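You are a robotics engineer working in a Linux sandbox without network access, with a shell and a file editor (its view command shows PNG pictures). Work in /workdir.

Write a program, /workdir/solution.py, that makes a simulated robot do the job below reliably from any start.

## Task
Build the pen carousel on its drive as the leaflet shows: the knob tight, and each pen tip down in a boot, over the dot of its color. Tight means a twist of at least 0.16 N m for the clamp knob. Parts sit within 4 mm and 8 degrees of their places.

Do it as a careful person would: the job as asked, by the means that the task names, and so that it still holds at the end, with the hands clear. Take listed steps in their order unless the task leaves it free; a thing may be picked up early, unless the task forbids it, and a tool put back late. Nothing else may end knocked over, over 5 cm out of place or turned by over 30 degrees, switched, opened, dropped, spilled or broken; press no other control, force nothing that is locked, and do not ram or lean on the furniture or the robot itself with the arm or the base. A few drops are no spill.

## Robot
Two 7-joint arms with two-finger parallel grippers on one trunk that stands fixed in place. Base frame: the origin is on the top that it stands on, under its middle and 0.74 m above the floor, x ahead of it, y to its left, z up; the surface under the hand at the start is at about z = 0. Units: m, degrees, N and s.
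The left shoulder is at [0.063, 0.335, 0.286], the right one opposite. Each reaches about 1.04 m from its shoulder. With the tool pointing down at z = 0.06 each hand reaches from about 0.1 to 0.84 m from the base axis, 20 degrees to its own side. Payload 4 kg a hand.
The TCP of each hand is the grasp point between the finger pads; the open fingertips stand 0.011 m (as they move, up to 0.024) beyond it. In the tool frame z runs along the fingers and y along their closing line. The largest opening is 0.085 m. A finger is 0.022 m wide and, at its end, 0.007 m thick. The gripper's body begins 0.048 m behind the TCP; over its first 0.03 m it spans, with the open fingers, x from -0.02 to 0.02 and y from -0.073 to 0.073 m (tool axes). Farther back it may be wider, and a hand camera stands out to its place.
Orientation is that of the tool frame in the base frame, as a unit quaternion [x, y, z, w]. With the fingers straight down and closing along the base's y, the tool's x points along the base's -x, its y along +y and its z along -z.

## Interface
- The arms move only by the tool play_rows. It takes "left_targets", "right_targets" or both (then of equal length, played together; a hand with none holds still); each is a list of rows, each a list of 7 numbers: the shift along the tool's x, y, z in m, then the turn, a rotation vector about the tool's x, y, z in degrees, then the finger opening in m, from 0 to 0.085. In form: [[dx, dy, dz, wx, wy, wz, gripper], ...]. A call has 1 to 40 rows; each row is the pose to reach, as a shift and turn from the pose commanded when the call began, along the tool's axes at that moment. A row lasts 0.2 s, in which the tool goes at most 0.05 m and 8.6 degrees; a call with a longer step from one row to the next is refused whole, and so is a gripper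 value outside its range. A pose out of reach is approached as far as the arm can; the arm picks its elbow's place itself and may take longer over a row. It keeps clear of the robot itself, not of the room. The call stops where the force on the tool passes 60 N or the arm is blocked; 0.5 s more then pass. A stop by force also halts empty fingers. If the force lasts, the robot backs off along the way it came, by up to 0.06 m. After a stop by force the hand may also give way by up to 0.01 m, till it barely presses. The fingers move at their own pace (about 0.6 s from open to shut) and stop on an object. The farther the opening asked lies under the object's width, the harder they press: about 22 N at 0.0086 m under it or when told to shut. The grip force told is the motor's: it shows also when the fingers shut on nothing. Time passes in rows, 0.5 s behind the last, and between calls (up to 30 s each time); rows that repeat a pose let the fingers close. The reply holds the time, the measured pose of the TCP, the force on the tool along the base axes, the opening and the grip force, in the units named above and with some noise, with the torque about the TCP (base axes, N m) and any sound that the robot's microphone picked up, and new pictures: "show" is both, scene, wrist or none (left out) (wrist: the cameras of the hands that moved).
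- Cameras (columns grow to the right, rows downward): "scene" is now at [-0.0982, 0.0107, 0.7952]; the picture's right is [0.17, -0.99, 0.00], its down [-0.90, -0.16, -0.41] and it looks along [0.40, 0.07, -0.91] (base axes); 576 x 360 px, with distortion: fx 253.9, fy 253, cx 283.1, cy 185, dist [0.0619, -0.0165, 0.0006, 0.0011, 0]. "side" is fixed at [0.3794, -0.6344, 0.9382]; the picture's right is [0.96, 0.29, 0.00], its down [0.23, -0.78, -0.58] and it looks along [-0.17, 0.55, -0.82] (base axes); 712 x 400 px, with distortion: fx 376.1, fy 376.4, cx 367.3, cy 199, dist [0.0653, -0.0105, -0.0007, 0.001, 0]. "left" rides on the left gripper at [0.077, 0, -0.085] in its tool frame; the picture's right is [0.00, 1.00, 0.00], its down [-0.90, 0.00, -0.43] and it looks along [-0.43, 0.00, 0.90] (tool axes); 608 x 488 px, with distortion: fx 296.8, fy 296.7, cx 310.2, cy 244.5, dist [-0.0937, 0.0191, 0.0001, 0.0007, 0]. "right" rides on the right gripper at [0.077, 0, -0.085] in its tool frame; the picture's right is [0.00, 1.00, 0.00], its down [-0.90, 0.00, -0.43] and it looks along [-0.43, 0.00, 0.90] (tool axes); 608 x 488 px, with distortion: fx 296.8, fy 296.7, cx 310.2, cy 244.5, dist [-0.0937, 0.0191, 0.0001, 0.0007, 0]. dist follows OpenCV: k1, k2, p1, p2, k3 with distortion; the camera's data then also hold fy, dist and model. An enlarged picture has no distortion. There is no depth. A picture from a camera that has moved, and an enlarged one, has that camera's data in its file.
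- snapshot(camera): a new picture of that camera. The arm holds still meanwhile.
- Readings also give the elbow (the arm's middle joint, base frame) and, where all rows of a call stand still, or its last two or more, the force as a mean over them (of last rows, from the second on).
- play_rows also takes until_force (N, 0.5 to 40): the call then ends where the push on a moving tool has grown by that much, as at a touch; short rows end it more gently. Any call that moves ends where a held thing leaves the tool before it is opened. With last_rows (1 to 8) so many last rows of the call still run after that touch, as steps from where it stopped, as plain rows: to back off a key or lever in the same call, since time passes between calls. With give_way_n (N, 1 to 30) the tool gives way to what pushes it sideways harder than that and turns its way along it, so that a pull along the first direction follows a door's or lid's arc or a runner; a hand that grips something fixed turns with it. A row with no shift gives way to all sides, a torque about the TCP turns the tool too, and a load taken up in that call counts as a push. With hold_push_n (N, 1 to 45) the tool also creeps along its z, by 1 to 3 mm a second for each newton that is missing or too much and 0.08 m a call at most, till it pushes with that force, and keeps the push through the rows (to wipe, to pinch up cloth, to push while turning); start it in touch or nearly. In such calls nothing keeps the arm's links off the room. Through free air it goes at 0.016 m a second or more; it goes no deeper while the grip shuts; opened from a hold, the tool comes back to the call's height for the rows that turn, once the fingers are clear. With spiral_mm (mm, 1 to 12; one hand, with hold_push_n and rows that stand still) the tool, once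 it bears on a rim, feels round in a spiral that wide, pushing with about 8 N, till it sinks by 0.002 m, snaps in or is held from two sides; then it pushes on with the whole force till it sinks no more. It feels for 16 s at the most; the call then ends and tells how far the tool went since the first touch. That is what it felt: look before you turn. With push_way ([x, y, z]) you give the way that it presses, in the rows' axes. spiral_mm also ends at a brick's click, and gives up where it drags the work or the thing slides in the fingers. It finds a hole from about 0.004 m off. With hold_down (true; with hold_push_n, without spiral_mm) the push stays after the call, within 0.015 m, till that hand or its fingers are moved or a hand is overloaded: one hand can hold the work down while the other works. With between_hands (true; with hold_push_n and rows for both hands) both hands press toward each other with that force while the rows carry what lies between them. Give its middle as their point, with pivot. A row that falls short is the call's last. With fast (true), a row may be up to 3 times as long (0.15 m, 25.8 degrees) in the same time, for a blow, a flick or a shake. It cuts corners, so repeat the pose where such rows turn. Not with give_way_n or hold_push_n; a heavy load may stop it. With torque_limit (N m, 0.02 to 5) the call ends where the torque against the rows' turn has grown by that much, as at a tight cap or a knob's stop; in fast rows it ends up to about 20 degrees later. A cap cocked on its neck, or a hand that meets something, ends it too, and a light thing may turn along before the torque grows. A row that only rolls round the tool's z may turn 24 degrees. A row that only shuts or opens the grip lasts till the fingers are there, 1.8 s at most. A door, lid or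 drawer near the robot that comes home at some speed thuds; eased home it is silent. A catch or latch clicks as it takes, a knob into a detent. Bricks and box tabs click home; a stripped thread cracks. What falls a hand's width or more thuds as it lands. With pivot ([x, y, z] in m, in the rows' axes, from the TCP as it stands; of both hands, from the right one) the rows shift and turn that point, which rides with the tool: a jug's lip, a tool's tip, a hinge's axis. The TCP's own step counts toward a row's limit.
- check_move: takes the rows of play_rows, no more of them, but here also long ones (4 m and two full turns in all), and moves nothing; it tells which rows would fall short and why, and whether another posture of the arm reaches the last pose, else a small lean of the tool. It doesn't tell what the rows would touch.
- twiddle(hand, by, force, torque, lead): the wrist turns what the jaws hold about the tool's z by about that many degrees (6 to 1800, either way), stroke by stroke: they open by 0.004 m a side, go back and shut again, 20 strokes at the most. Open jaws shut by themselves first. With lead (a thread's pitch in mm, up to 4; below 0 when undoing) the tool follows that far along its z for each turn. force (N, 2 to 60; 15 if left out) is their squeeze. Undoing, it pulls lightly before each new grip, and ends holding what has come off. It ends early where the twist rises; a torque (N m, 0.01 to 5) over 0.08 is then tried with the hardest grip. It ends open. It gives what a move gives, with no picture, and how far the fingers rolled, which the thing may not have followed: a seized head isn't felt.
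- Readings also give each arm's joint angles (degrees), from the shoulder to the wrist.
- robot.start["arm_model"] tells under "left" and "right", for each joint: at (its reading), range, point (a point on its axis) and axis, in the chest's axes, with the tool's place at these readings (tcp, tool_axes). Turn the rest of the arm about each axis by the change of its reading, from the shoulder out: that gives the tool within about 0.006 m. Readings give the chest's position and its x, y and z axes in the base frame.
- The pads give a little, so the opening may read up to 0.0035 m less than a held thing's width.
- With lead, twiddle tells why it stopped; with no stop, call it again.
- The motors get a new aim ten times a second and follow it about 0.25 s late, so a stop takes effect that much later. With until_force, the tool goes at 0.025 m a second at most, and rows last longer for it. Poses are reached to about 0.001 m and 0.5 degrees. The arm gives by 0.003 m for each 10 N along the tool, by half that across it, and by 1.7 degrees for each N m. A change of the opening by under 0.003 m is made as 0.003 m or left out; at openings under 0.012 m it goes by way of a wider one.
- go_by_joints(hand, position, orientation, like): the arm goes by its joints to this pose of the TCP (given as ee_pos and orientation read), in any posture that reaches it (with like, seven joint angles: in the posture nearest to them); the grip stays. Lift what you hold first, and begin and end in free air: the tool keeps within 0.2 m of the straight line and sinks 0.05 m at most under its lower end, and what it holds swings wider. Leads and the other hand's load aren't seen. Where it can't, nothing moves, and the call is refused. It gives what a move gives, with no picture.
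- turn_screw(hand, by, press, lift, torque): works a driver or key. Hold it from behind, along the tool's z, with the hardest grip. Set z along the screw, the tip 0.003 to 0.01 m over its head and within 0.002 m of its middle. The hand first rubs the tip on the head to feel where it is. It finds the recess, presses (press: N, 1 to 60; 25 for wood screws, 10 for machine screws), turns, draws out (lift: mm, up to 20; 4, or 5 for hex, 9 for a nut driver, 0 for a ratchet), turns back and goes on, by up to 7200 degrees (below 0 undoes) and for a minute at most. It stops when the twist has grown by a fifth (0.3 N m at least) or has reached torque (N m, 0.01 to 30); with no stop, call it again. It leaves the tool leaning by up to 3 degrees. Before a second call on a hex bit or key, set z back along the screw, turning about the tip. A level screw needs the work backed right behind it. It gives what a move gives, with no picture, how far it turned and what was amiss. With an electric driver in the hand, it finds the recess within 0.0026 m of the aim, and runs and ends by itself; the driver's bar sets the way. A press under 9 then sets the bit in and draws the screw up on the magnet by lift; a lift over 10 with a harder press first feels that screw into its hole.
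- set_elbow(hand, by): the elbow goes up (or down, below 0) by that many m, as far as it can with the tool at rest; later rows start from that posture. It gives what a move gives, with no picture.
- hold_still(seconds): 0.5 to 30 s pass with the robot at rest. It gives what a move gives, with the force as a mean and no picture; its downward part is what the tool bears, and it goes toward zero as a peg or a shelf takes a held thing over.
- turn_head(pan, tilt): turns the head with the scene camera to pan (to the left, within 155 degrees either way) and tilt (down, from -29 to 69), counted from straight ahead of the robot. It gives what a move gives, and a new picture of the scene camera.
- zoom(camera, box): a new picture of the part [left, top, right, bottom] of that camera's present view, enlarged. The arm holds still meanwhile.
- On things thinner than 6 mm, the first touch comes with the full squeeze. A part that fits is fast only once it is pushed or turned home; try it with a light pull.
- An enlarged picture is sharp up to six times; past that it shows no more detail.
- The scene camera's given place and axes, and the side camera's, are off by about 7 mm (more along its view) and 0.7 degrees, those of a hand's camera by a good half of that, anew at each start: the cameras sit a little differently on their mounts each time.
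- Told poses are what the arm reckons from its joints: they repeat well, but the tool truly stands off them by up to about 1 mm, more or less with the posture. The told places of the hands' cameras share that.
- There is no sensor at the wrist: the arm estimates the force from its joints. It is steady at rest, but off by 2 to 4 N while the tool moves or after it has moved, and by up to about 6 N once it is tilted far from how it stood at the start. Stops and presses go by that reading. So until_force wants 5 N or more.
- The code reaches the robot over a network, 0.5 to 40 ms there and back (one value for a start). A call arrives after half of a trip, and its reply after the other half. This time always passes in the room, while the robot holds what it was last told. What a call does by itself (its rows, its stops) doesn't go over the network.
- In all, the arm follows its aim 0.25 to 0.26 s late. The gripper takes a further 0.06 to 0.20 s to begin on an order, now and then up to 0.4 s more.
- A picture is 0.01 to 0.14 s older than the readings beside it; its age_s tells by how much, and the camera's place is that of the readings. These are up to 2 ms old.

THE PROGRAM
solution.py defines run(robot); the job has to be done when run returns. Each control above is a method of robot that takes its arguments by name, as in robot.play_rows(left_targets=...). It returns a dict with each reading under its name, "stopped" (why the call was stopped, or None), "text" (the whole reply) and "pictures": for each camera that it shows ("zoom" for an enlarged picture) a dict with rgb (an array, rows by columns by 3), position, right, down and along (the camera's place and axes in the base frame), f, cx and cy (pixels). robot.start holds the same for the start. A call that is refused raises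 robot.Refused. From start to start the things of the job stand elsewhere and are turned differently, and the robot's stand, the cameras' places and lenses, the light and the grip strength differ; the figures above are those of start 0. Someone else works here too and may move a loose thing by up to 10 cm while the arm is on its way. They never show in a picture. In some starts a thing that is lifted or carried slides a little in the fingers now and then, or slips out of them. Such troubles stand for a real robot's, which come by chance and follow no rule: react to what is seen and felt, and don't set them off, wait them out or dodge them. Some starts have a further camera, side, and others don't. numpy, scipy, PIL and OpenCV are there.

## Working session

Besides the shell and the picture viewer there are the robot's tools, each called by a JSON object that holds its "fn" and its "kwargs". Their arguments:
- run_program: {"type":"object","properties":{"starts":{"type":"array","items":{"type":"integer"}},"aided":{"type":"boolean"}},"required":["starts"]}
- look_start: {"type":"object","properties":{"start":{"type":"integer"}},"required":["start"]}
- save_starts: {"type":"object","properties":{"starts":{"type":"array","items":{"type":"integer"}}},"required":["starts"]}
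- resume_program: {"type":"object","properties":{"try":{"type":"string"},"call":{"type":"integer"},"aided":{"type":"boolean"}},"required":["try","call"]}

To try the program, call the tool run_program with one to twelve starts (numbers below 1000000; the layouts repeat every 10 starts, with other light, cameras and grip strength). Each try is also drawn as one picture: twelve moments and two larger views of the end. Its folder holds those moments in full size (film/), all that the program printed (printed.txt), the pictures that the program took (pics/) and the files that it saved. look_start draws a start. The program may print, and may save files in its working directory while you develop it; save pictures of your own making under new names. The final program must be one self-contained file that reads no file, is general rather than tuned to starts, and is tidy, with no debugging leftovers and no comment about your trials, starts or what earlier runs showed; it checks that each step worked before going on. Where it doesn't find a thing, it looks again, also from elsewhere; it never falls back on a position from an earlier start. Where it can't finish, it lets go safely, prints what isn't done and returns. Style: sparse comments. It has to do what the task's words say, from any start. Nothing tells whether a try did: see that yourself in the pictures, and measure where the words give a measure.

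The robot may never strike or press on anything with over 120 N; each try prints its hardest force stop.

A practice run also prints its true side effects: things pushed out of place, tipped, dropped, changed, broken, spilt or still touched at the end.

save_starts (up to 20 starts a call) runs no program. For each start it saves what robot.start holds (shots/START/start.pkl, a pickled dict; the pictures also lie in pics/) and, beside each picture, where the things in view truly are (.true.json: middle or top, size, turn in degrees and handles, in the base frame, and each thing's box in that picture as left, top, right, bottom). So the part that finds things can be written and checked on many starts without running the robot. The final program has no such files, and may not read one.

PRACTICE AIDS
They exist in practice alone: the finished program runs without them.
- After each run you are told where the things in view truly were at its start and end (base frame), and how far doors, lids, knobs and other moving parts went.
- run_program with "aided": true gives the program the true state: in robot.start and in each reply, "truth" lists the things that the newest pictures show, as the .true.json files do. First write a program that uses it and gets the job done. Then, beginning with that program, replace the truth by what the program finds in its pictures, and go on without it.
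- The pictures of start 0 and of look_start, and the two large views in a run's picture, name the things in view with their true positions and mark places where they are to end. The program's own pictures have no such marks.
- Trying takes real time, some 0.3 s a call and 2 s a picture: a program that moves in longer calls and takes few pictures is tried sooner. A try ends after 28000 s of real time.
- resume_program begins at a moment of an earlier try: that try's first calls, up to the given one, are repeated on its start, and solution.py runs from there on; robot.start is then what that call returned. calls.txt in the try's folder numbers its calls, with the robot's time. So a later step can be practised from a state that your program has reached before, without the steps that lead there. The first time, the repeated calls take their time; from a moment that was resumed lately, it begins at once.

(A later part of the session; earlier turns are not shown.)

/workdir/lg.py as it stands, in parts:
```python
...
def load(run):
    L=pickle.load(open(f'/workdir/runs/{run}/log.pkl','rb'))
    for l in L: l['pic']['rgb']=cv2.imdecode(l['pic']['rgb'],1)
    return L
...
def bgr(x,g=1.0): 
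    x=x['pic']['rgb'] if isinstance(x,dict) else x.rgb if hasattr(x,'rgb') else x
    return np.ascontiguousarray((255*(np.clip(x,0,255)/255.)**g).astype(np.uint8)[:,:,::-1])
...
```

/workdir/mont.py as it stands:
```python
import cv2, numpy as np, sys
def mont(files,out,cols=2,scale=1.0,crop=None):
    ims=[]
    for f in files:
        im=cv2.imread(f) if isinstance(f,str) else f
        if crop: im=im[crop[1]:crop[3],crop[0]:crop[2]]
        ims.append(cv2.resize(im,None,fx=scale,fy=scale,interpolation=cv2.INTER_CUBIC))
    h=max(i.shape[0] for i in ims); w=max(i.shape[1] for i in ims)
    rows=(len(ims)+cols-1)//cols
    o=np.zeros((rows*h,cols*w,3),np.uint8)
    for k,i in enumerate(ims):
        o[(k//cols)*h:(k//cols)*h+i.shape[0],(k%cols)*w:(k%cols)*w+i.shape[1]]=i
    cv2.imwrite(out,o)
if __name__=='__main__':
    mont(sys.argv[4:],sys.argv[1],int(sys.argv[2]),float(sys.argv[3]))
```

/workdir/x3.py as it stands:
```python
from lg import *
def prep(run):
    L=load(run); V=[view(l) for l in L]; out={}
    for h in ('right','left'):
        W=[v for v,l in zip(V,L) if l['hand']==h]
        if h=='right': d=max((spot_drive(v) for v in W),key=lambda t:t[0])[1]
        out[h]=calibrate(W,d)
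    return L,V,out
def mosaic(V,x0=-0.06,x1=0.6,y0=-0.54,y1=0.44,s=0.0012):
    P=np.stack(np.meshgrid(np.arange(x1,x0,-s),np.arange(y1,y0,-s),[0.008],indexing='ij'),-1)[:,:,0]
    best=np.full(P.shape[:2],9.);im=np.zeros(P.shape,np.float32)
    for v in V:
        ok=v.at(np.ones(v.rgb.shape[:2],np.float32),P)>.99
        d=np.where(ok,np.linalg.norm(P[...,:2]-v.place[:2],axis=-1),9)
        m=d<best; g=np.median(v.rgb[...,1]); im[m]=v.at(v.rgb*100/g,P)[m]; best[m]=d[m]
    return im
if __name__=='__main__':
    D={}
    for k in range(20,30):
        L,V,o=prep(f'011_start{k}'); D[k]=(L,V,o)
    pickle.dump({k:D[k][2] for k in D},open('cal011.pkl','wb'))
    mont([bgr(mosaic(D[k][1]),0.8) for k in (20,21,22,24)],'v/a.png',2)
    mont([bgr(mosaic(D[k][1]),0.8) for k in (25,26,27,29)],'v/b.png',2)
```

```bash
cd /workdir && ls runs | tail -30; for r in runs/017*; do echo == $r; grep -n "## take pen\|TROUBLE\|## lay\|END" $r/trace.txt | cut -c1-170; done
```

```text
011_start25
011_start26
011_start27
011_start28
011_start29
012_start30
012_start31
012_start32
012_start35
012_start36
012_start37
012_start39
013_start43
013_start46
013_start48
014_start43
014_start46
014_start48
015_start50
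015_start52
015_start55
015_start58
016_start58
017_start60
017_start61
017_start65
017_start67
017_start68
017_start69
018_start65
== runs/017_start60
114:## TROUBLE stopped in row 5 (right hand): the held thing left the tool; the commanded pose is now the measured one
359:## take pen 0 right cost 4.1 [0.1483 0.0342 0.0082] 0.0164 0.0284 25
364:## lay [ 0.45   -0.21    0.0089] cost 1.9
379:## take pen 0 right cost 1.2 [ 0.4456 -0.2081  0.0082] 0.012 0.024 45
410:## take pen 1 left cost 4.8 [ 0.114  -0.1746  0.0082] 0.012 0.024 0
415:## lay [0.45   0.18   0.0089] cost 1.7
426:## take pen 1 left cost 1.1 [0.4488 0.1792 0.0082] 0.012 0.024 35
452:## take pen 7 left cost 5.1 [0.2186 0.0744 0.0082] 0.012 0.019 -40
457:## lay [0.45   0.24   0.0089] cost 2.9
469:## take pen 7 left cost 2.1 [0.4454 0.24   0.0082] 0.012 0.024 35
495:## take pen 6 left cost 8.0 [ 0.2983 -0.0924  0.0082] 0.003 0.015 15
499:## TROUBLE the fingers didn't get the green pen
508:## take pen 6 right cost 8.3 [ 0.2969 -0.0921  0.0082] 0.003 0.015 15
513:## lay [ 0.42  -0.21   0.009] cost 1.9
523:## take pen 6 right cost 1.2 [ 0.419  -0.2084  0.0083] 0.012 0.024 45
558:## take pen 5 right cost 1.4 [ 0.0974 -0.1411  0.0082] 0.012 0.024 57
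585:## take pen 3 left cost 1.8 [ 0.1717 -0.0599  0.0082] 0.012 0.024 35
609:## take pen 2 right cost 4.1 [ 0.3508 -0.2822  0.0082] 0.012 0.024 -20
614:## lay [ 0.42   -0.3     0.0089] cost 2.7
626:## take pen 2 left cost 1.8 [ 0.4231 -0.3     0.0082] 0.012 0.024 45
721:## take pen 4 left cost 6.3 [ 0.2994 -0.1045  0.0082] 0.003 0.015 0
725:## TROUBLE the fingers didn't get the black pen
732:## take pen 4 left cost 5.8 [ 0.301  -0.1034  0.0082] 0.012 0.024 0
737:## lay [0.45   0.21   0.0089] cost 2.9
750:## take pen 4 right cost 1.8 [0.4507 0.2111 0.0082] 0.012 0.024 45
== runs/017_start61
87:## lay [0.39   0.21   0.0101] cost 1.2
370:## take pen 1 left cost 1.6 [ 0.0845 -0.1474  0.0082] 0.012 0.024 35
395:## take pen 7 left cost 4.3 [ 0.3944 -0.0402  0.0082] 0.012 0.024 0
400:## lay [0.36   0.21   0.0089] cost 2.7
413:## take pen 7 right cost 1.5 [0.3609 0.2119 0.0082] 0.012 0.024 35
499:## take pen 0 right cost 4.3 [ 0.2832 -0.1929  0.0082] 0.012 0.024 -20
505:## lay [ 0.42   -0.42    0.0089] cost 4.5
517:## take pen 0 left cost 2.7 [ 0.4198 -0.4209  0.0082] 0.012 0.024 57
542:## take pen 6 left cost 5.9 [ 0.015  -0.2136  0.0082] 0.012 0.024 0
547:## lay [0.39   0.21   0.0089] cost 2.4
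562:## TROUBLE the green pen isn't where it was
586:## take pen 6 right cost 1.4 [0.3861 0.2197 0.0083] 0.012 0.024 45
711:## take pen 2 left cost 1.3 [ 0.3975 -0.2541  0.0082] 0.012 0.024 45
736:## take pen 3 left cost 3.1 [ 0.365  -0.1087  0.0082] 0.012 0.024 35
761:## take pen 4 left cost 3.3 [ 0.1623 -0.0938  0.0082] 0.012 0.024 35
772:## lay [0.33   0.21   0.0089] cost 2.9
783:## take pen 4 left cost 1.1 [0.3305 0.2074 0.0082] 0.012 0.024 45
814:## take pen 5 right cost 4.1 [ 0.3118 -0.2439  0.0082] 0.012 0.024 -20
819:## lay [ 0.39   -0.24    0.0089] cost 3.0
831:## take pen 5 left cost 1.9 [ 0.3924 -0.2399  0.0082] 0.012 0.024 57
== runs/017_start65
337:## take pen 0 left cost 2.1 [ 0.4274 -0.4239  0.0082] 0.012 0.024 35
362:## take pen 6 right cost 4.2 [ 0.1204 -0.0273  0.0082] 0.012 0.024 -20
367:## lay [0.24   0.15   0.0089] cost 3.1
377:## take pen 6 right cost 2.5 [0.2412 0.1444 0.0082] 0.012 0.024 35
401:## take pen 7 right cost 4.8 [ 0.1302 -0.237   0.0082] 0.012 0.024 -30
405:## TROUBLE the fingers didn't get the blue pen
415:## take pen 7 left cost 4.6 [ 0.1295 -0.2415  0.0082] 0.0164 0.0284 -25
420:## lay [0.42   0.18   0.0089] cost 2.3
433:## take pen 7 right cost 1.1 [0.4198 0.1797 0.0082] 0.012 0.024 45
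458:## take pen 1 left cost 7.2 [ 0.226  -0.0117  0.0082] 0.003 0.015 0
462:## TROUBLE the fingers didn't get the orange pen
471:## take pen 1 right cost 7.6 [ 0.2272 -0.0123  0.0082] 0.003 0.015 0
475:## TROUBLE the fingers didn't get the orange pen
482:## take pen 1 right cost 8.3 [ 0.2272 -0.0121  0.0082] 0.003 0.015 -15
486:## TROUBLE the fingers didn't get the orange pen
493:## take pen 1 right cost 8.8 [ 0.2281 -0.0124  0.0082] 0.003 0.015 0
497:## TROUBLE the fingers didn't get the orange pen
505:## take pen 1 left cost 8.6 [ 0.229  -0.0125  0.0082] 0.003 0.015 -15
510:## TROUBLE stopped in row 3 (left hand): the held thing left the tool; the commanded pose is now the measured one
529:## take pen 1 left cost 4.4 [ 0.1872 -0.0179  0.0092] 0.0164 0.0284 -25
534:## lay [0.42   0.21   0.0089] cost 1.5
547:## take pen 1 left cost 1.4 [0.4197 0.2105 0.0082] 0.012 0.024 -35
581:## take pen 2 left cost 4.2 [ 0.451  -0.1518  0.0082] 0.012 0.024 0
586:## lay [0.45   0.15   0.0091] cost 1.5
597:## take pen 2 left cost 1.1 [0.4515 0.1487 0.0082] 0.012 0.024 35
622:## take pen 4 right cost 4.2 [ 0.3973 -0.1702  0.0082] 0.0164 0.0284 0
627:## lay [ 0.42   -0.21    0.0089] cost 2.5
644:## take pen 4 left cost 1.2 [ 0.4156 -0.212   0.0082] 0.012 0.024 45
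680:## take pen 5 left cost 6.7 [ 0.2105 -0.3237  0.0082] 0.012 0.016 20
685:## lay [0.39   0.15   0.0089] cost 3.5
697:## take pen 5 left cost 1.4 [0.3899 0.1459 0.0082] 0.012 0.024 45
724:## take pen 3 right cost 6.6 [ 0.2317 -0.3813  0.0082] 0.003 0.015 -30
728:## TROUBLE the fingers didn't get the yellow pen
735:## take pen 3 right cost 6.7 [ 0.2301 -0.3805  0.0082] 0.003 0.015 30
740:## TROUBLE stopped in row 3 (right hand): the held thing left the tool; the commanded pose is now the measured one
757:## take pen 3 right cost 1.6 [ 0.1831 -0.4004  0.009 ] 0.012 0.024 35
== runs/017_start67
69:## TROUBLE the fingers didn't get the boot
75:## TROUBLE the boot isn't where it was
358:## take pen 6 right cost 4.1 [ 0.1296 -0.0424  0.0082] 0.0164 0.0284 0
363:## lay [0.18   0.12   0.0089] cost 2.4
378:## take pen 6 left cost 1.7 [0.1805 0.1202 0.0082] 0.012 0.024 -45
390:## lay [0.39   0.09   0.0089] cost 3.2
404:## take pen 6 left cost 2.1 [0.3897 0.0918 0.0082] 0.012 0.024 -45
416:## lay [0.42   0.18   0.0089] cost 2.6
429:## take pen 6 right cost 0.9 [0.4195 0.1809 0.0082] 0.012 0.024 45
461:## take pen 7 left cost 5.7 [ 0.0137 -0.1066  0.0082] 0.012 0.024 -20
466:## lay [0.15   0.09   0.0089] cost 2.5
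479:## take pen 7 left cost 1.7 [0.1502 0.0906 0.0082] 0.012 0.024 -45
506:## take pen 0 right cost 6.7 [ 0.1913 -0.4238  0.0082] 0.003 0.015 -30
510:## TROUBLE the fingers didn't get the purple pen
521:## take pen 0 right cost 7.0 [ 0.1896 -0.4224  0.0082] 0.003 0.015 30
525:## TROUBLE the fingers didn't get the purple pen
536:## take pen 0 right cost 7.0 [ 0.1877 -0.4202  0.0082] 0.003 0.015 30
541:## lay [ 0.39   -0.33    0.0091] cost 2.8
543:## TROUBLE stopped (right hand): the held thing left the tool; the commanded pose is now the measured one
561:## take pen 0 right cost 2.1 [ 0.0695 -0.4441  0.008 ] 0.012 0.024 35
587:## take pen 1 left cost 7.9 [ 0.1492 -0.3512  0.0082] 0.003 0.01 30
591:## TROUBLE the fingers didn't get the orange pen
598:## TROUBLE the orange pen isn't where it was
617:## take pen 1 right cost 1.3 [ 0.1399 -0.4215  0.007 ] 0.012 0.024 57
651:## take pen 4 right cost 4.1 [ 0.3849 -0.0727  0.0082] 0.0164 0.0284 0
656:## lay [0.18   0.12   0.0089] cost 2.5
667:## take pen 4 right cost 1.3 [0.1788 0.1153 0.0082] 0.012 0.024 35
691:## take pen 3 right cost 4.0 [ 0.3303 -0.4662  0.0082] 0.0164 0.0284 0
696:## lay [ 0.42   -0.39    0.0089] cost 3.3
706:## take pen 3 right cost 2.2 [ 0.4216 -0.3923  0.0082] 0.012 0.024 35
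733:## take pen 5 left cost 4.2 [ 0.1419 -0.1595  0.0082] 0.0164 0.0284 0
738:## lay [0.39   0.09   0.0089] cost 4.3
749:## take pen 5 left cost 4.0 [0.3936 0.0916 0.0082] 0.0164 0.0284 0
754:## lay [0.42   0.18   0.0089] cost 3.4
768:## take pen 5 right cost 1.8 [0.4216 0.1788 0.0082] 0.012 0.024 57
802:## take pen 2 right cost 6.7 [ 0.0137 -0.2301  0.0082] 0.003 0.015 -45
806:## TROUBLE the fingers didn't get the brown pen
812:## TROUBLE the brown pen isn't where it was
842:## take pen 2 left cost 7.1 [ 0.0041 -0.2369  0.0078] 0.003 0.015 -45
846:## TROUBLE the fingers didn't get the brown pen
863:## take pen 2 left cost 7.3 [ 0.0017 -0.2401  0.0078] 0.003 0.015 45
868:## lay [0.39  0.09  0.009] cost 3.1
870:## TROUBLE stopped (left hand): the held thing left the tool; the commanded pose is now the measured one
887:## take pen 2 left cost 4.2 [ 0.1346 -0.0918  0.0089] 0.0164 0.0284 0
892:## lay [0.3    0.12   0.0099] cost 3.2
910:## take pen 2 left cost 1.5 [0.3029 0.1243 0.0082] 0.012 0.024 35
== runs/017_start68
125:## lay [0.36   0.18   0.0101] cost 1.1
273:## lay [0.15   0.06   0.0101] cost 2.2
408:## take pen 0 right cost 1.2 [ 0.104  -0.2146  0.0082] 0.012 0.024 45
432:## take pen 6 right cost 4.1 [ 0.4247 -0.4289  0.0082] 0.012 0.024 -20
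437:## lay [ 0.42   -0.39    0.0089] cost 1.3
448:## take pen 6 right cost 0.7 [ 0.4257 -0.3901  0.0082] 0.012 0.024 57
472:## take pen 1 right cost 4.3 [ 0.4959 -0.194   0.0082] 0.012 0.024 0
477:## lay [ 0.42   -0.33    0.0089] cost 1.4
488:## take pen 1 right cost 1.0 [ 0.4222 -0.3309  0.0082] 0.012 0.024 57
519:## take pen 7 right cost 6.2 [ 0.5154 -0.2688  0.0082] 0.003 0.015 -15
523:## TROUBLE the fingers didn't get the blue pen
530:## take pen 7 right cost 7.2 [ 0.518  -0.2699  0.0082] 0.003 0.015 -15
535:## TROUBLE stopped in row 3 (right hand): the held thing left the tool; the commanded pose is now the measured one
554:## take pen 7 right cost 6.8 [ 0.5207 -0.2755  0.0088] 0.003 0.015 -30
559:## lay [ 0.42  -0.33   0.009] cost 2.3
561:## TROUBLE stopped (right hand): the held thing left the tool; the commanded pose is now the measured one
580:## take pen 7 right cost 1.1 [ 0.5021 -0.1533  0.0089] 0.012 0.024 35
618:## take pen 3 left cost 1.1 [0.4634 0.0361 0.0082] 0.012 0.024 -45
643:## take pen 5 right cost 4.1 [ 0.1612 -0.1176  0.0082] 0.012 0.024 -20
648:## lay [ 0.45   -0.27    0.0089] cost 2.5
660:## take pen 5 right cost 1.7 [ 0.4456 -0.2687  0.0082] 0.012 0.024 45
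685:## take pen 2 right cost 4.9 [ 0.3549 -0.1712  0.0082] 0.012 0.019 -20
690:## lay [ 0.45   -0.3     0.0089] cost 2.5
701:## take pen 2 left cost 1.7 [ 0.4464 -0.3022  0.0082] 0.012 0.024 45
726:## take pen 4 right cost 6.5 [ 0.2575 -0.4359  0.0082] 0.003 0.015 -15
730:## TROUBLE the fingers didn't get the black pen
741:## take pen 4 right cost 6.6 [ 0.2554 -0.4359  0.0082] 0.003 0.015 30
746:## TROUBLE stopped in row 3 (right hand): the held thing left the tool; the commanded pose is now the measured one
763:## take pen 4 right cost 4.4 [ 0.2569 -0.4455  0.0091] 0.0164 0.0284 25
768:## lay [ 0.45   -0.36    0.0089] cost 3.5
778:## take pen 4 right cost 2.4 [ 0.446  -0.3586  0.0082] 0.012 0.024 35
790:## lay [ 0.45   -0.27    0.0089] cost 3.5
801:## take pen 4 right cost 2.2 [ 0.4504 -0.2711  0.0082] 0.012 0.024 35
== runs/017_start69
49:## TROUBLE the fingers didn't get the wheel
54:## TROUBLE the wheel isn't where it was
65:## END ValueError('cannot reshape array of size 0 into shape (0,2)') [('run', 1751), ('build', 1703), ('carry_out', 1687), ('advance', 1661), ('find', 1215), ('hunt', 
```

```bash
cd /workdir && cat z5.py z4.py x10.py sim.py g2.py tr.sh; ls v | head -50
```

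```text
from z1 import *
for k in (0,1,2,3,5,6,7,8,9):
    job=setup(k,Planner)
    for p in job.room.parts:
        g=job.grips(p,job.arms)
        if not g or g[0].cost>2.2:
            print(k,p.kind,p.dot,p.middle.round(3),g and (round(g[0].cost,1),g[0].arm.name,g[0].width,round(g[0].opening,3),round(tilt(g[0].axes))))
# planner coverage on strewn parts
from z1 import *
def strew(job,kind,rng):
    rack=job.room.fixtures[7]
    while True:
        c=np.array([rack[0]+.04,rack[1]+.09,0]) if kind in('pen','knob','sleeve','guide') else at_height(job.drive,0)+[0,.1,0]
        c=c+.29*np.sqrt(rng.uniform())*heading(rng.uniform(0,360)); way=rng.uniform(0,360)
        mk=lambda c:Part('pen',c+.0082*UP-.0275*heading(way),lying(way)) if kind=='pen' else Part(kind,c,rot('z',way))
        def clear(c,m,under=0):
            pts=np.vstack(mk(c).solids()); bl=job.room.posts+job.room.fixtures
            if under:
                bl=[b for b in bl if b is not rack]+[block(np.array(rack[:2])+[0,s*.085],.03,0,(.005,.042),90) for s in(-1,1)]+[block(rack,.03,0,(.09,.042-under),90)]
            return min(outside(b,pts).min() for b in bl)>m and job.room.free_radius(pts).min()>.02 and c[0]>0
        if not clear(c,.015): continue
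        if kind=='pen':
            d=heading(way+90)*rng.choice([-1,1])
            for _ in range(int(rng.uniform(0,45))):
                if not clear(c+.001*d,0.0003,.025): break
                c=c+.001*d
        return mk(c)
if __name__=='__main__':
    kind,n=sys.argv[1],int(sys.argv[2]); rng=np.random.default_rng(1); ims=[]; costs=[]; t=time.time()
    for k in map(int,sys.argv[3:]):
        job=setup(k,Planner); job.room.parts=[]
        for seat in SEATS[:12]*(kind=='pen'):
            x=job.seated(seat); x.fitted=True; job.room.parts.append(x)
        for i in range(n):
            p=strew(job,kind,rng); job.room.parts.append(p); g=job.grips(p,job.arms); costs.append((g[0].cost,g[0].width) if g else (99,0))
            if not g:
                im=top(job,p.middle,.12,240); cv2.putText(im,'L%d %s'%(k,p.middle[:2].round(2)),(5,15),0,.5,(255,255,255)); ims.append(im)
            job.room.parts.remove(p)
    c=np.array(costs); print(len(c),'none',(c[:,0]==99).sum(),'>3',(c[:,0]>3).sum(),'collar',(c[:,1]==.003).sum(),'nib',(c[:,1]==.006).sum(),'%.2fs each'%((time.time()-t)/len(c)))
    if ims:
        ims=ims[:20]; ims+=[ims[0]*0]*(-len(ims)%5)
        cv2.imwrite('v/a.png',np.vstack([np.hstack(ims[i:i+5]) for i in range(0,len(ims),5)]))
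# whole job on the kinematic stand-in
from x9 import *
import types
class Dry(Builder):
    def survey(s): pass
    def track(s,views,part): return True
    def check_colour(s,*a): pass
    def sight(s,*a): pass
    def look_at_load(s,arm): return True
    def look_at_carrier(s,arm): pass
    def confirm(s,arm,part): part.p[2]=FITS[part.kind].seat; part.fitted=True
    def review(s,kind): return len(s.circle(at_height(s.drive,.05)))==3
    def tighten(s): next(p for p in s.room.parts if p.kind=='knob').p[2]=.09
Arm.look=Arm.zoom=lambda s,*a:types.SimpleNamespace(place=s.p+s.axes@LENS)
for k in map(int,sys.argv[1:]):
    job=setup(k,Dry); job.robot.arms={a.name:a for a in job.arms}; t=time.time()
    for a in job.arms: a.palette=types.SimpleNamespace(dots=pickle.load(open(f'v/room{k}.pkl','rb'))['dots'])
    try: job.build()
    except Trouble as e: print('FAILED',e)
    print('layout',k,'calls',job.robot.n,'clock',round(job.robot.o['clock']),'cpu',round(time.time()-t))
# kinematic stand-in for the robot, to test planning offline
import pickle, numpy as np
from scipy.spatial.transform import Rotation
class Fake:
    class Refused(Exception): pass
    def __init__(s,k):
        s.start=pickle.load(open(f'/workdir/shots/{k}/start.pkl','rb')); s.o=dict(s.start); s.n=0; s.arms={}
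    def go_by_joints(s,hand,position,orientation,like):
        o=s.o=dict(s.o); o['clock']+=np.abs(np.array(like)-o[hand+'_joint angles']).max()/20+.5
        o[hand+'_ee_pos']=position; o[hand+'_orientation']=orientation; o[hand+'_joint angles']=like; s.n+=1; o['stopped']=None
        return o
    def play_rows(s,left_targets=None,right_targets=None,**kw):
        hand='left' if left_targets else 'right'; rows=np.array(left_targets or right_targets); o=s.o=dict(s.o); s.n+=1
        d=np.diff(np.vstack([np.zeros(7),rows]),axis=0); assert np.linalg.norm(d[:,:3],axis=1).max()<=.05 and np.linalg.norm(d[:,3:6],axis=1).max()<=8.6 and len(rows)<=40 and 0<=rows[-1,6]<=.085
        R=Rotation.from_quat(o[hand+'_orientation']); p=np.array(o[hand+'_ee_pos'])+R.apply(rows[-1,:3]); R=R*Rotation.from_rotvec(rows[-1,3:6],degrees=True)
        q,room=s.arms[hand].kinematics.inverse(p+np.zeros((37,1)),R.as_matrix(),np.linspace(-90,90,37)); i=np.abs(q-o[hand+'_joint angles']).max(1).argmin()
        if room[i].min()<0: print('   !! joint limit',q[i].round())
        w=rows[-1,6]; 
        if abs(w-o[hand+'_width'])>1e-6 and not (o[hand+'_finger_force']>2 and w<o[hand+'_width']):
            shut=w<o[hand+'_width']-.004 and np.abs(rows[-1,:3]).max()<1e-6
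            o[hand+'_finger_force']=20 if shut else 0; o[hand+'_width']=w+(.002 if shut and (abs(w-.012)<1e-5 or w==0) else .008 if shut else 0)
        o[hand+'_ee_pos']=p.tolist(); o[hand+'_orientation']=R.as_quat().tolist(); o[hand+'_joint angles']=q[i].tolist(); o['clock']+=.2*len(rows)+.5; o['stopped']=None
        return o
    def twiddle(s,**kw):
        o=s.o=dict(s.o); o['stopped']='the twist at the wrist rose'; o['text']='fingers rolled: 2.0'; return o
from lg import *
L=load(sys.argv[1]); ims=[]
for i in map(int,sys.argv[2:]):
    im=bgr(L[i],.8); cv2.putText(im,str(i),(5,25),0,.8,(0,255,255),2); ims.append(cv2.resize(im,(400,321),interpolation=cv2.INTER_AREA))
mont(ims,'v/a.png',4)
#!/bin/bash
# tr.sh RUN from to : trace lines of these calls
awk -v a=$2 -v b=$3 '/^[0-9]+ /{n=$1} n>=a && n<=b' runs/$1/trace.txt | sed -e 's/; the commanded pose is now the measured one//' -e "s/{'until_force': 10}/UF/" -e 's/  */ /g' | cut -c1-${4:-230}
a.png
b.png
o1.txt
o2.txt
o5.txt
o7.txt
room0.pkl
room1.pkl
room2.pkl
room3.pkl
room5.pkl
room6.pkl
room7.pkl
room8.pkl
room9.pkl
solution_015.py
```

```bash
cd /workdir && cat z1.py lg.py x7.py | head -80; for r in 60 65 67 68; do grep -n -B8 "## take pen.* 0.003 " runs/017_start$r/trace.txt | grep "zoom\|take" | cut -c1-110 | sed "s/^/$r: /" | head -40; done
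```

```text
# top views of the rooms
from x9 import *
def top(job,centre,half=0.09,px=300):
    g=np.stack(np.meshgrid(np.linspace(half,-half,px),np.linspace(half,-half,px),[0],indexing='ij'),-1)[:,:,0]+centre
    im=np.zeros((px,px,3),np.uint8)+np.uint8([60,110,60]); z=np.zeros((px,px))
    im[job.room.free_radius(g)<=0]=0
    for col,bs in [((200,200,200),job.room.posts+job.room.fixtures)]+[((60,60,255) if apart(p.middle,centre)<.003 else (255,160,60),p.blocks()) for p in job.room.parts]:
        for b in bs:
            m=(outside(b,g)<=0)&(z<b[6]); z[m]=b[6]; im[m]=np.array(col)*min(1,.5+b[6]*15)
    return im
if __name__=='__main__':
    ims=[]
    for k in (0,1,2,5,6,7,9):
        job=setup(k,Planner)
        for p in job.room.parts:
            g=job.grips(p,job.arms)
            if not g or g[0].cost>2.6:
                print(k,p.kind,p.dot,p.middle.round(3),g and round(g[0].cost,1))
                im=top(job,p.middle); cv2.putText(im,'L%d %s %s'%(k,p.dot,g and round(g[0].cost,1)),(5,15),0,.5,(255,255,255)); ims.append(im)
    ims+=[ims[0]*0]*(-len(ims)%4)
    cv2.imwrite('v/a.png',np.vstack([np.hstack(ims[i:i+4]) for i in range(0,len(ims),4)]))
import pickle,glob,time,sys
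from mont import mont
exec(''.join(open(f).read() for f in sorted(glob.glob('/workdir/src/*.py'))))
np.set_printoptions(precision=4,suppress=True,linewidth=200)
def load(run):
    L=pickle.load(open(f'/workdir/runs/{run}/log.pkl','rb'))
    for l in L: l['pic']['rgb']=cv2.imdecode(l['pic']['rgb'],1)
    return L
def view(l,mount=np.zeros(6),offset=np.zeros(3)):
    r=l['read']; ax=Rotation.from_quat(r['orientation']).as_matrix()
    return View(l['pic'],offset,mount,posed(hand_balls(min(r['width'],.085)),np.array(r['ee_pos'])-offset,ax))
def bgr(x,g=1.0): 
    x=x['pic']['rgb'] if isinstance(x,dict) else x.rgb if hasattr(x,'rgb') else x
    return np.ascontiguousarray((255*(np.clip(x,0,255)/255.)**g).astype(np.uint8)[:,:,::-1])
import re
def cals(run):
    out={}; first=None
    for l in open(f'/workdir/runs/{run}/trace.txt'):
        if l.startswith('## cal '):
            a=[np.array(x.split(),float) for x in re.findall(r'\[([^\]]*)\]',l)]
            first=a[0] if first is None else first
            out[l.split()[2]]=(a[1],a[0][:3]-first[:3])
    return out,first
def tagged(run,tag):
    T=open(f'/workdir/runs/{run}/trace.txt').read().split('\n'); out=[]; last=None; take=None
    for l in T:
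        if re.match(r'\d+ zoom',l): last=int(l.split('#')[-1])
        if l.startswith('## take'): take=l.split()
        if l.startswith('##') and l[2:].split()[0]==tag: out.append((last,take,l))
    return out
def pose(l,offset=0):
    r=l['read']; return np.array(r['ee_pos'])-offset,Rotation.from_quat(r['orientation']).as_matrix()
def draw(im,v,part,col=(0,255,255)):
    for u in v.pixel(edges(v,part)[0]): cv2.circle(im,tuple(np.round(u).astype(int).tolist()),1,col,-1)
    return im
from lg import *
from sim import Fake
from x3 import mosaic
def world(run,k,cls=None):
    L=load(run); job=(cls or Lookout)(Fake(k%10)); V=[]
    for arm in job.arms: job.park(arm)
    for arm in job.arms[::-1]:
        W=[view(l) for l in L[:18] if l['hand']==arm.name]
        rough=job.drive if job.drive is not None else max(map(spot_drive,W[:6]),key=lambda t:t[0])[1]
        assert job.adjust(arm,W[:6],W[6:],rough); V+=W[:6]
    job.map_room(V)
    return L,V,job
def picture(job,V):
    im=bgr(mosaic(V,x0=-.1),.8); px=lambda s:(np.c_[.44-s[:,1],.6-s[:,0]]/.0012).astype(np.int32)
    for p in job.room.parts:
        for s in p.solids(): cv2.polylines(im,[cv2.convexHull(px(s))],True,(0,255,255))
        cv2.putText(im,'%s %.2f'%(p.kind[:2] if p.dot is None else 'pu or br ye bk re gr bl'.split()[p.dot],p.score),(int((.44-p.p[1])/.0012)+12,int((.6-p.p[0])/.0012)),0,.4,(255,255,255))
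    for b in job.room.fixtures+job.room.posts: cv2.polylines(im,[cv2.convexHull(px(rim(b,0)))],True,(255,0,255))
    for u in px(GRID[job.room.to_unknown==0][::3]): cv2.circle(im,tuple(u.tolist()),1,(0,0,255),-1)
    return im
if __name__=='__main__':
    ims=[]
    for k in map(int,sys.argv[1:]):
        t=time.time(); L,V,job=world(f'012_start{k}',k); P=job.room.parts
60: 487-358 zoom l [252, 158, 371, 254] # 95
60: 491-361 zoom l [226, 148, 398, 285] # 96
60: 495:## take pen 6 left cost 8.0 [ 0.2983 -0.0924  0.0082] 0.003 0.015 15
60: 504-369 zoom r [224, 145, 397, 284] # 97
60: 508:## take pen 6 right cost 8.3 [ 0.2969 -0.0921  0.0082] 0.003 0.015 15
60: 714-474 zoom l [254, 163, 373, 259] # 117
60: 718-477 zoom l [227, 147, 399, 285] # 118
60: 721:## take pen 4 left cost 6.3 [ 0.2994 -0.1045  0.0082] 0.003 0.015 0
65: 451-333 zoom r [245, 164, 367, 262] # 87
65: 455-336 zoom l [227, 160, 398, 298] # 88
65: 458:## take pen 1 left cost 7.2 [ 0.226  -0.0117  0.0082] 0.003 0.015 0
65: 468-345 zoom r [222, 162, 395, 301] # 89
65: 471:## take pen 1 right cost 7.6 [ 0.2272 -0.0123  0.0082] 0.003 0.015 0
65: 479-352 zoom r [221, 161, 395, 300] # 90
65: 482:## take pen 1 right cost 8.3 [ 0.2272 -0.0121  0.0082] 0.003 0.015 -15
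65: 490-359 zoom r [221, 161, 394, 300] # 91
65: 493:## take pen 1 right cost 8.8 [ 0.2281 -0.0124  0.0082] 0.003 0.015 0
65: 502-367 zoom l [227, 161, 399, 299] # 92
65: 505:## take pen 1 left cost 8.6 [ 0.229  -0.0125  0.0082] 0.003 0.015 -15
65: 719-514 zoom r [229, 150, 387, 276] # 123
65: 721-516 zoom r [220, 154, 395, 294] # 124
65: 724:## take pen 3 right cost 6.6 [ 0.2317 -0.3813  0.0082] 0.003 0.015 -30
65: 732-523 zoom r [220, 154, 396, 294] # 125
65: 735:## take pen 3 right cost 6.7 [ 0.2301 -0.3805  0.0082] 0.003 0.015 30
67: 501-369 zoom r [229, 142, 386, 268] # 96
67: 503-371 zoom r [221, 147, 394, 286] # 97
67: 506:## take pen 0 right cost 6.7 [ 0.1913 -0.4238  0.0082] 0.003 0.015 -30
67: 514-378 zoom r [221, 147, 395, 286] # 98
67: 518-380 zoom r [220, 140, 396, 280] # 99
67: 521:## take pen 0 right cost 7.0 [ 0.1896 -0.4224  0.0082] 0.003 0.015 30
67: 529-387 zoom r [220, 139, 396, 280] # 100
67: 533-389 zoom r [220, 140, 396, 281] # 101
67: 536:## take pen 0 right cost 7.0 [ 0.1877 -0.4202  0.0082] 0.003 0.015 30
67: 579-421 zoom r [248, 151, 369, 248] # 109
67: 584-425 zoom l [219, 155, 392, 294] # 110
67: 587:## take pen 1 left cost 7.9 [ 0.1492 -0.3512  0.0082] 0.003 0.01 30
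67: 795-573 zoom r [230, 143, 387, 269] # 139
67: 799-577 zoom r [220, 148, 393, 287] # 140
67: 802:## take pen 2 right cost 6.7 [ 0.0137 -0.2301  0.0082] 0.003 0.015 -45
67: 835-605 zoom l [229, 149, 386, 275] # 146
67: 839-609 zoom l [220, 156, 393, 294] # 147
67: 842:## take pen 2 left cost 7.1 [ 0.0041 -0.2369  0.0078] 0.003 0.015 -45
67: 856-622 zoom l [220, 162, 392, 300] # 149
67: 860-624 zoom l [220, 154, 393, 293] # 150
67: 863:## take pen 2 left cost 7.3 [ 0.0017 -0.2401  0.0078] 0.003 0.015 45
68: 513-376 zoom r [251, 171, 369, 266] # 99
68: 516-378 zoom r [221, 154, 394, 292] # 100
68: 519:## take pen 7 right cost 6.2 [ 0.5154 -0.2688  0.0082] 0.003 0.015 -15
68: 527-385 zoom r [222, 155, 395, 293] # 101
68: 530:## take pen 7 right cost 7.2 [ 0.518  -0.2699  0.0082] 0.003 0.015 -15
68: 547-401 zoom r [199, 117, 417, 292] # 105
68: 551-403 zoom r [222, 154, 394, 292] # 106
68: 554:## take pen 7 right cost 6.8 [ 0.5207 -0.2755  0.0088] 0.003 0.015 -30
68: 719-521 zoom l [249, 159, 372, 259] # 132
68: 723-524 zoom r [222, 154, 394, 292] # 133
68: 726:## take pen 4 right cost 6.5 [ 0.2575 -0.4359  0.0082] 0.003 0.015 -15
68: 734-531 zoom r [223, 154, 395, 293] # 134
68: 738-533 zoom r [222, 154, 395, 292] # 135
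68: 741:## take pen 4 right cost 6.6 [ 0.2554 -0.4359  0.0082] 0.003 0.015 30
```

```bash
cd /workdir && cat > g4.py <<'E'
from lg import *
ims=[]; cache={}
for a in sys.argv[1:]:
    r,i=a.split(':'); run=glob.glob('runs/*'+r)[-1][5:] if '_' not in r else r
    if run not in cache: cache[run]=load(run)
    im=bgr(cache[run][int(i)],.8); cv2.putText(im,a[-12:],(5,25),0,.8,(0,255,255),2); ims.append(cv2.resize(im,(400,321),interpolation=cv2.INTER_AREA))
mont(ims,'v/a.png',4)
E
python g4.py 017_start60:95 017_start60:117 017_start65:87 017_start65:123 017_start67:96 017_start67:109 017_start67:139 017_start68:99 017_start68:132 017_start65:88 017_start65:124 017_start68:100
```

```text
(no output)
```

View /workdir/v/a.png

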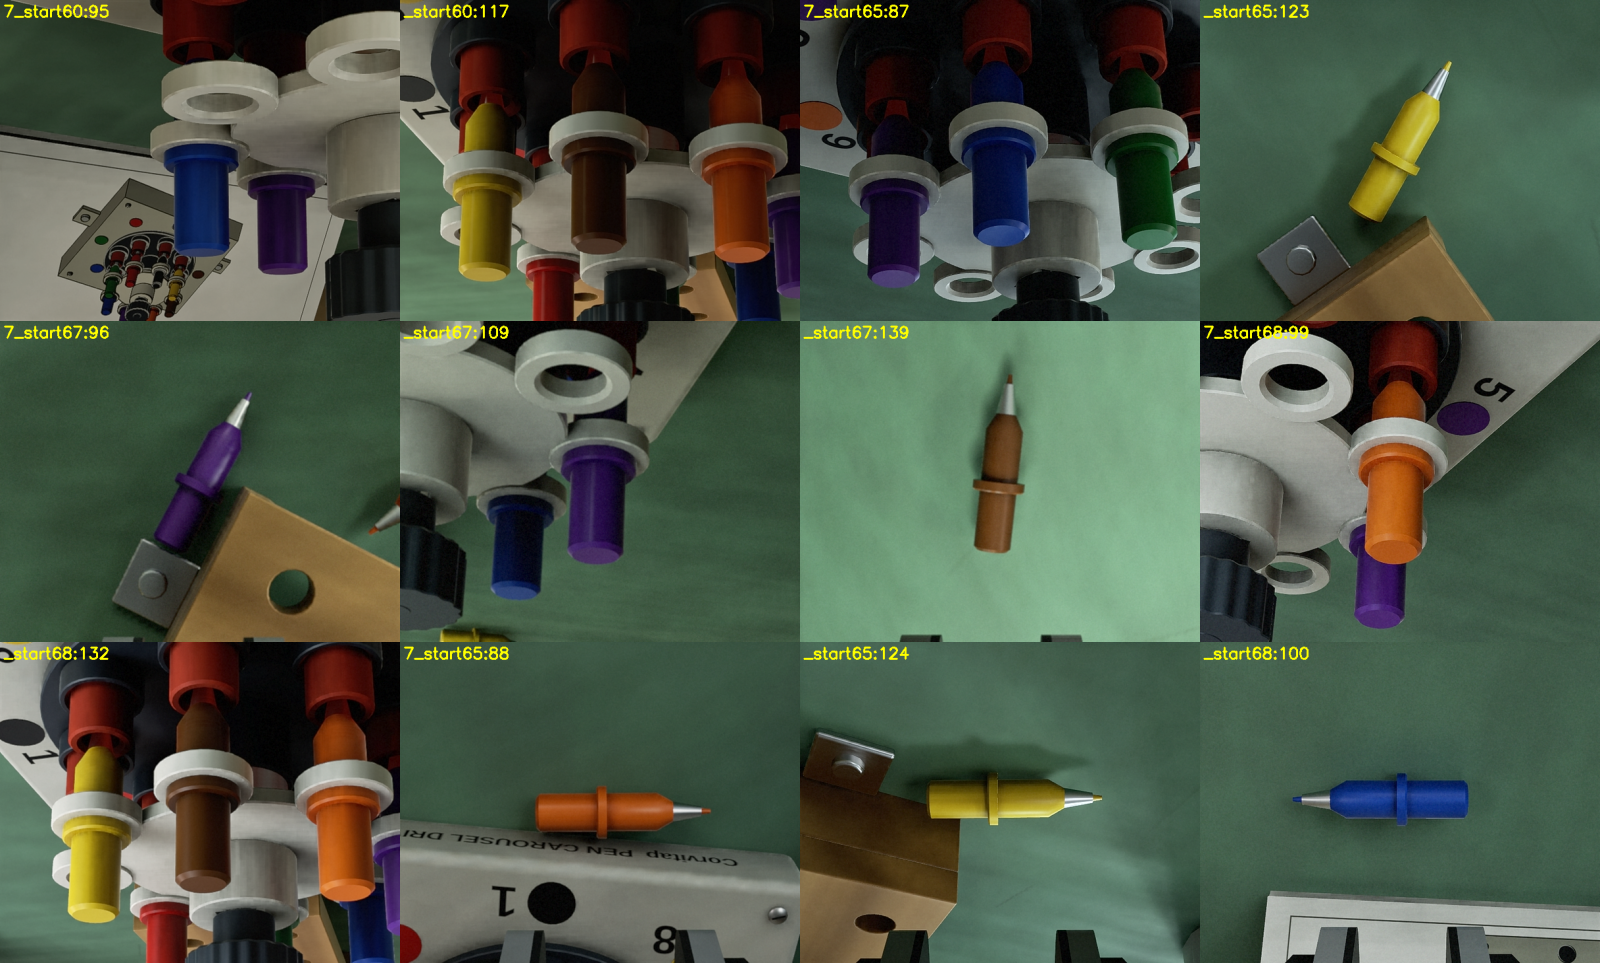

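```bash
cd /workdir && python g4.py 017_start60:96 017_start60:97 017_start60:118 017_start60:119 017_start67:110 017_start67:111 017_start68:133 017_start68:134 && cat x9.py && ls shots/8/pics shots/0/pics
```

```text
# offline planner check over saved rooms
from lg import *
from sim import Fake
def setup(k,cls):
    job=cls(Fake(k)); 
    for arm in job.arms: job.park(arm)
    d=pickle.load(open(f'v/room{k}.pkl','rb')); r=job.room
    r.fixtures,r.wall,r.to_unknown,r.unknown_top=d['fixtures'],d['wall'],d['to_unknown'],.3; job.drive,job.flats=d['drive'],d['flats']
    r.parts=[]; r.rack=next(b for b in r.fixtures if b[6]==RACK_TOP)
    if r.fixtures[1][6]>.1: r.fixtures[1:2]=[block(job.drive, 0.09, 0, (0.006, 0.006), job.flats), block(job.drive, 0.102, 0.003)]
    for kind,p,axes,dot in d['parts']:
        x=Part(kind,p,axes); x.dot=dot; r.parts.append(x)
    return job
def tilt(a): return np.degrees(np.arctan2(a[2,0],-a[2,2]))
SEATS=[Seat('wheel',None)]+[Seat('boot',k) for k in range(8)]+[Seat(n,None) for n in('sleeve','guide','knob')]+[Seat('pen',k) for k in(1,0,7,6,3,2,5,4)]
if __name__=='__main__':
  for k in map(int,sys.argv[1:]):
    job=setup(k,Planner); print('layout',k)
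    for seat in SEATS:
        t=time.time()
        part=next(p for p in job.room.parts if p.kind==seat.kind and not p.fitted and (p.kind!='pen' or p.dot==seat.dot))
        plan=job.plan_grip(part,seat,job.arms); s='NONE'
        if plan:
            load=part.moved(-plan.axes.T@plan.p,plan.axes.T); on=job.placing(plan.arm,load,seat,plan.width,plan.q[2],part)
            s='%s c%.1f t%.0f w%.0f o%.0f'%(plan.arm.name[0],plan.cost,tilt(plan.axes),plan.width*1e3,plan.opening*1e3)
            if on: s+=' -> c%.1f az%.0f t%.0f'%(on.cost,wrap(bearing(on.axes[:,0])-45*(seat.dot or 0)),tilt(on.axes))
            else:
                job.room.parts.remove(part); plan.arm.p,plan.arm.q,keep=plan.p+CARRY*UP,plan.q[2],(plan.arm.p,plan.arm.q)
                lay=job.laying(plan.arm,load,seat,plan.width); plan.arm.p,plan.arm.q=keep; job.room.parts.append(part)
                s+=' RELAY '+('c%.1f %s'%(lay.cost,lay.part.middle.round(2)) if lay else 'NONE')
        if seat.kind!='boot' or not plan or plan.cost>2 or seat.dot==0: print('  ',seat.kind,seat.dot,part.middle[:2].round(2),s,'%.1fs'%(time.time()-t))
        job.room.parts.remove(part); x=job.seated(seat); x.fitted=True; x.dot=seat.dot; job.room.parts.append(x)
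shots/0/pics:
000_left.json
000_left.png
000_left.true.json
000_right.json
000_right.png
000_right.true.json
000_scene.json
000_scene.png
000_scene.true.json
000_side.json
000_side.png
000_side.true.json

shots/8/pics:
000_left.json
000_left.png
000_left.true.json
000_right.json
000_right.png
000_right.true.json
000_scene.json
000_scene.png
000_scene.true.json
000_side.json
000_side.png
000_side.true.json
```

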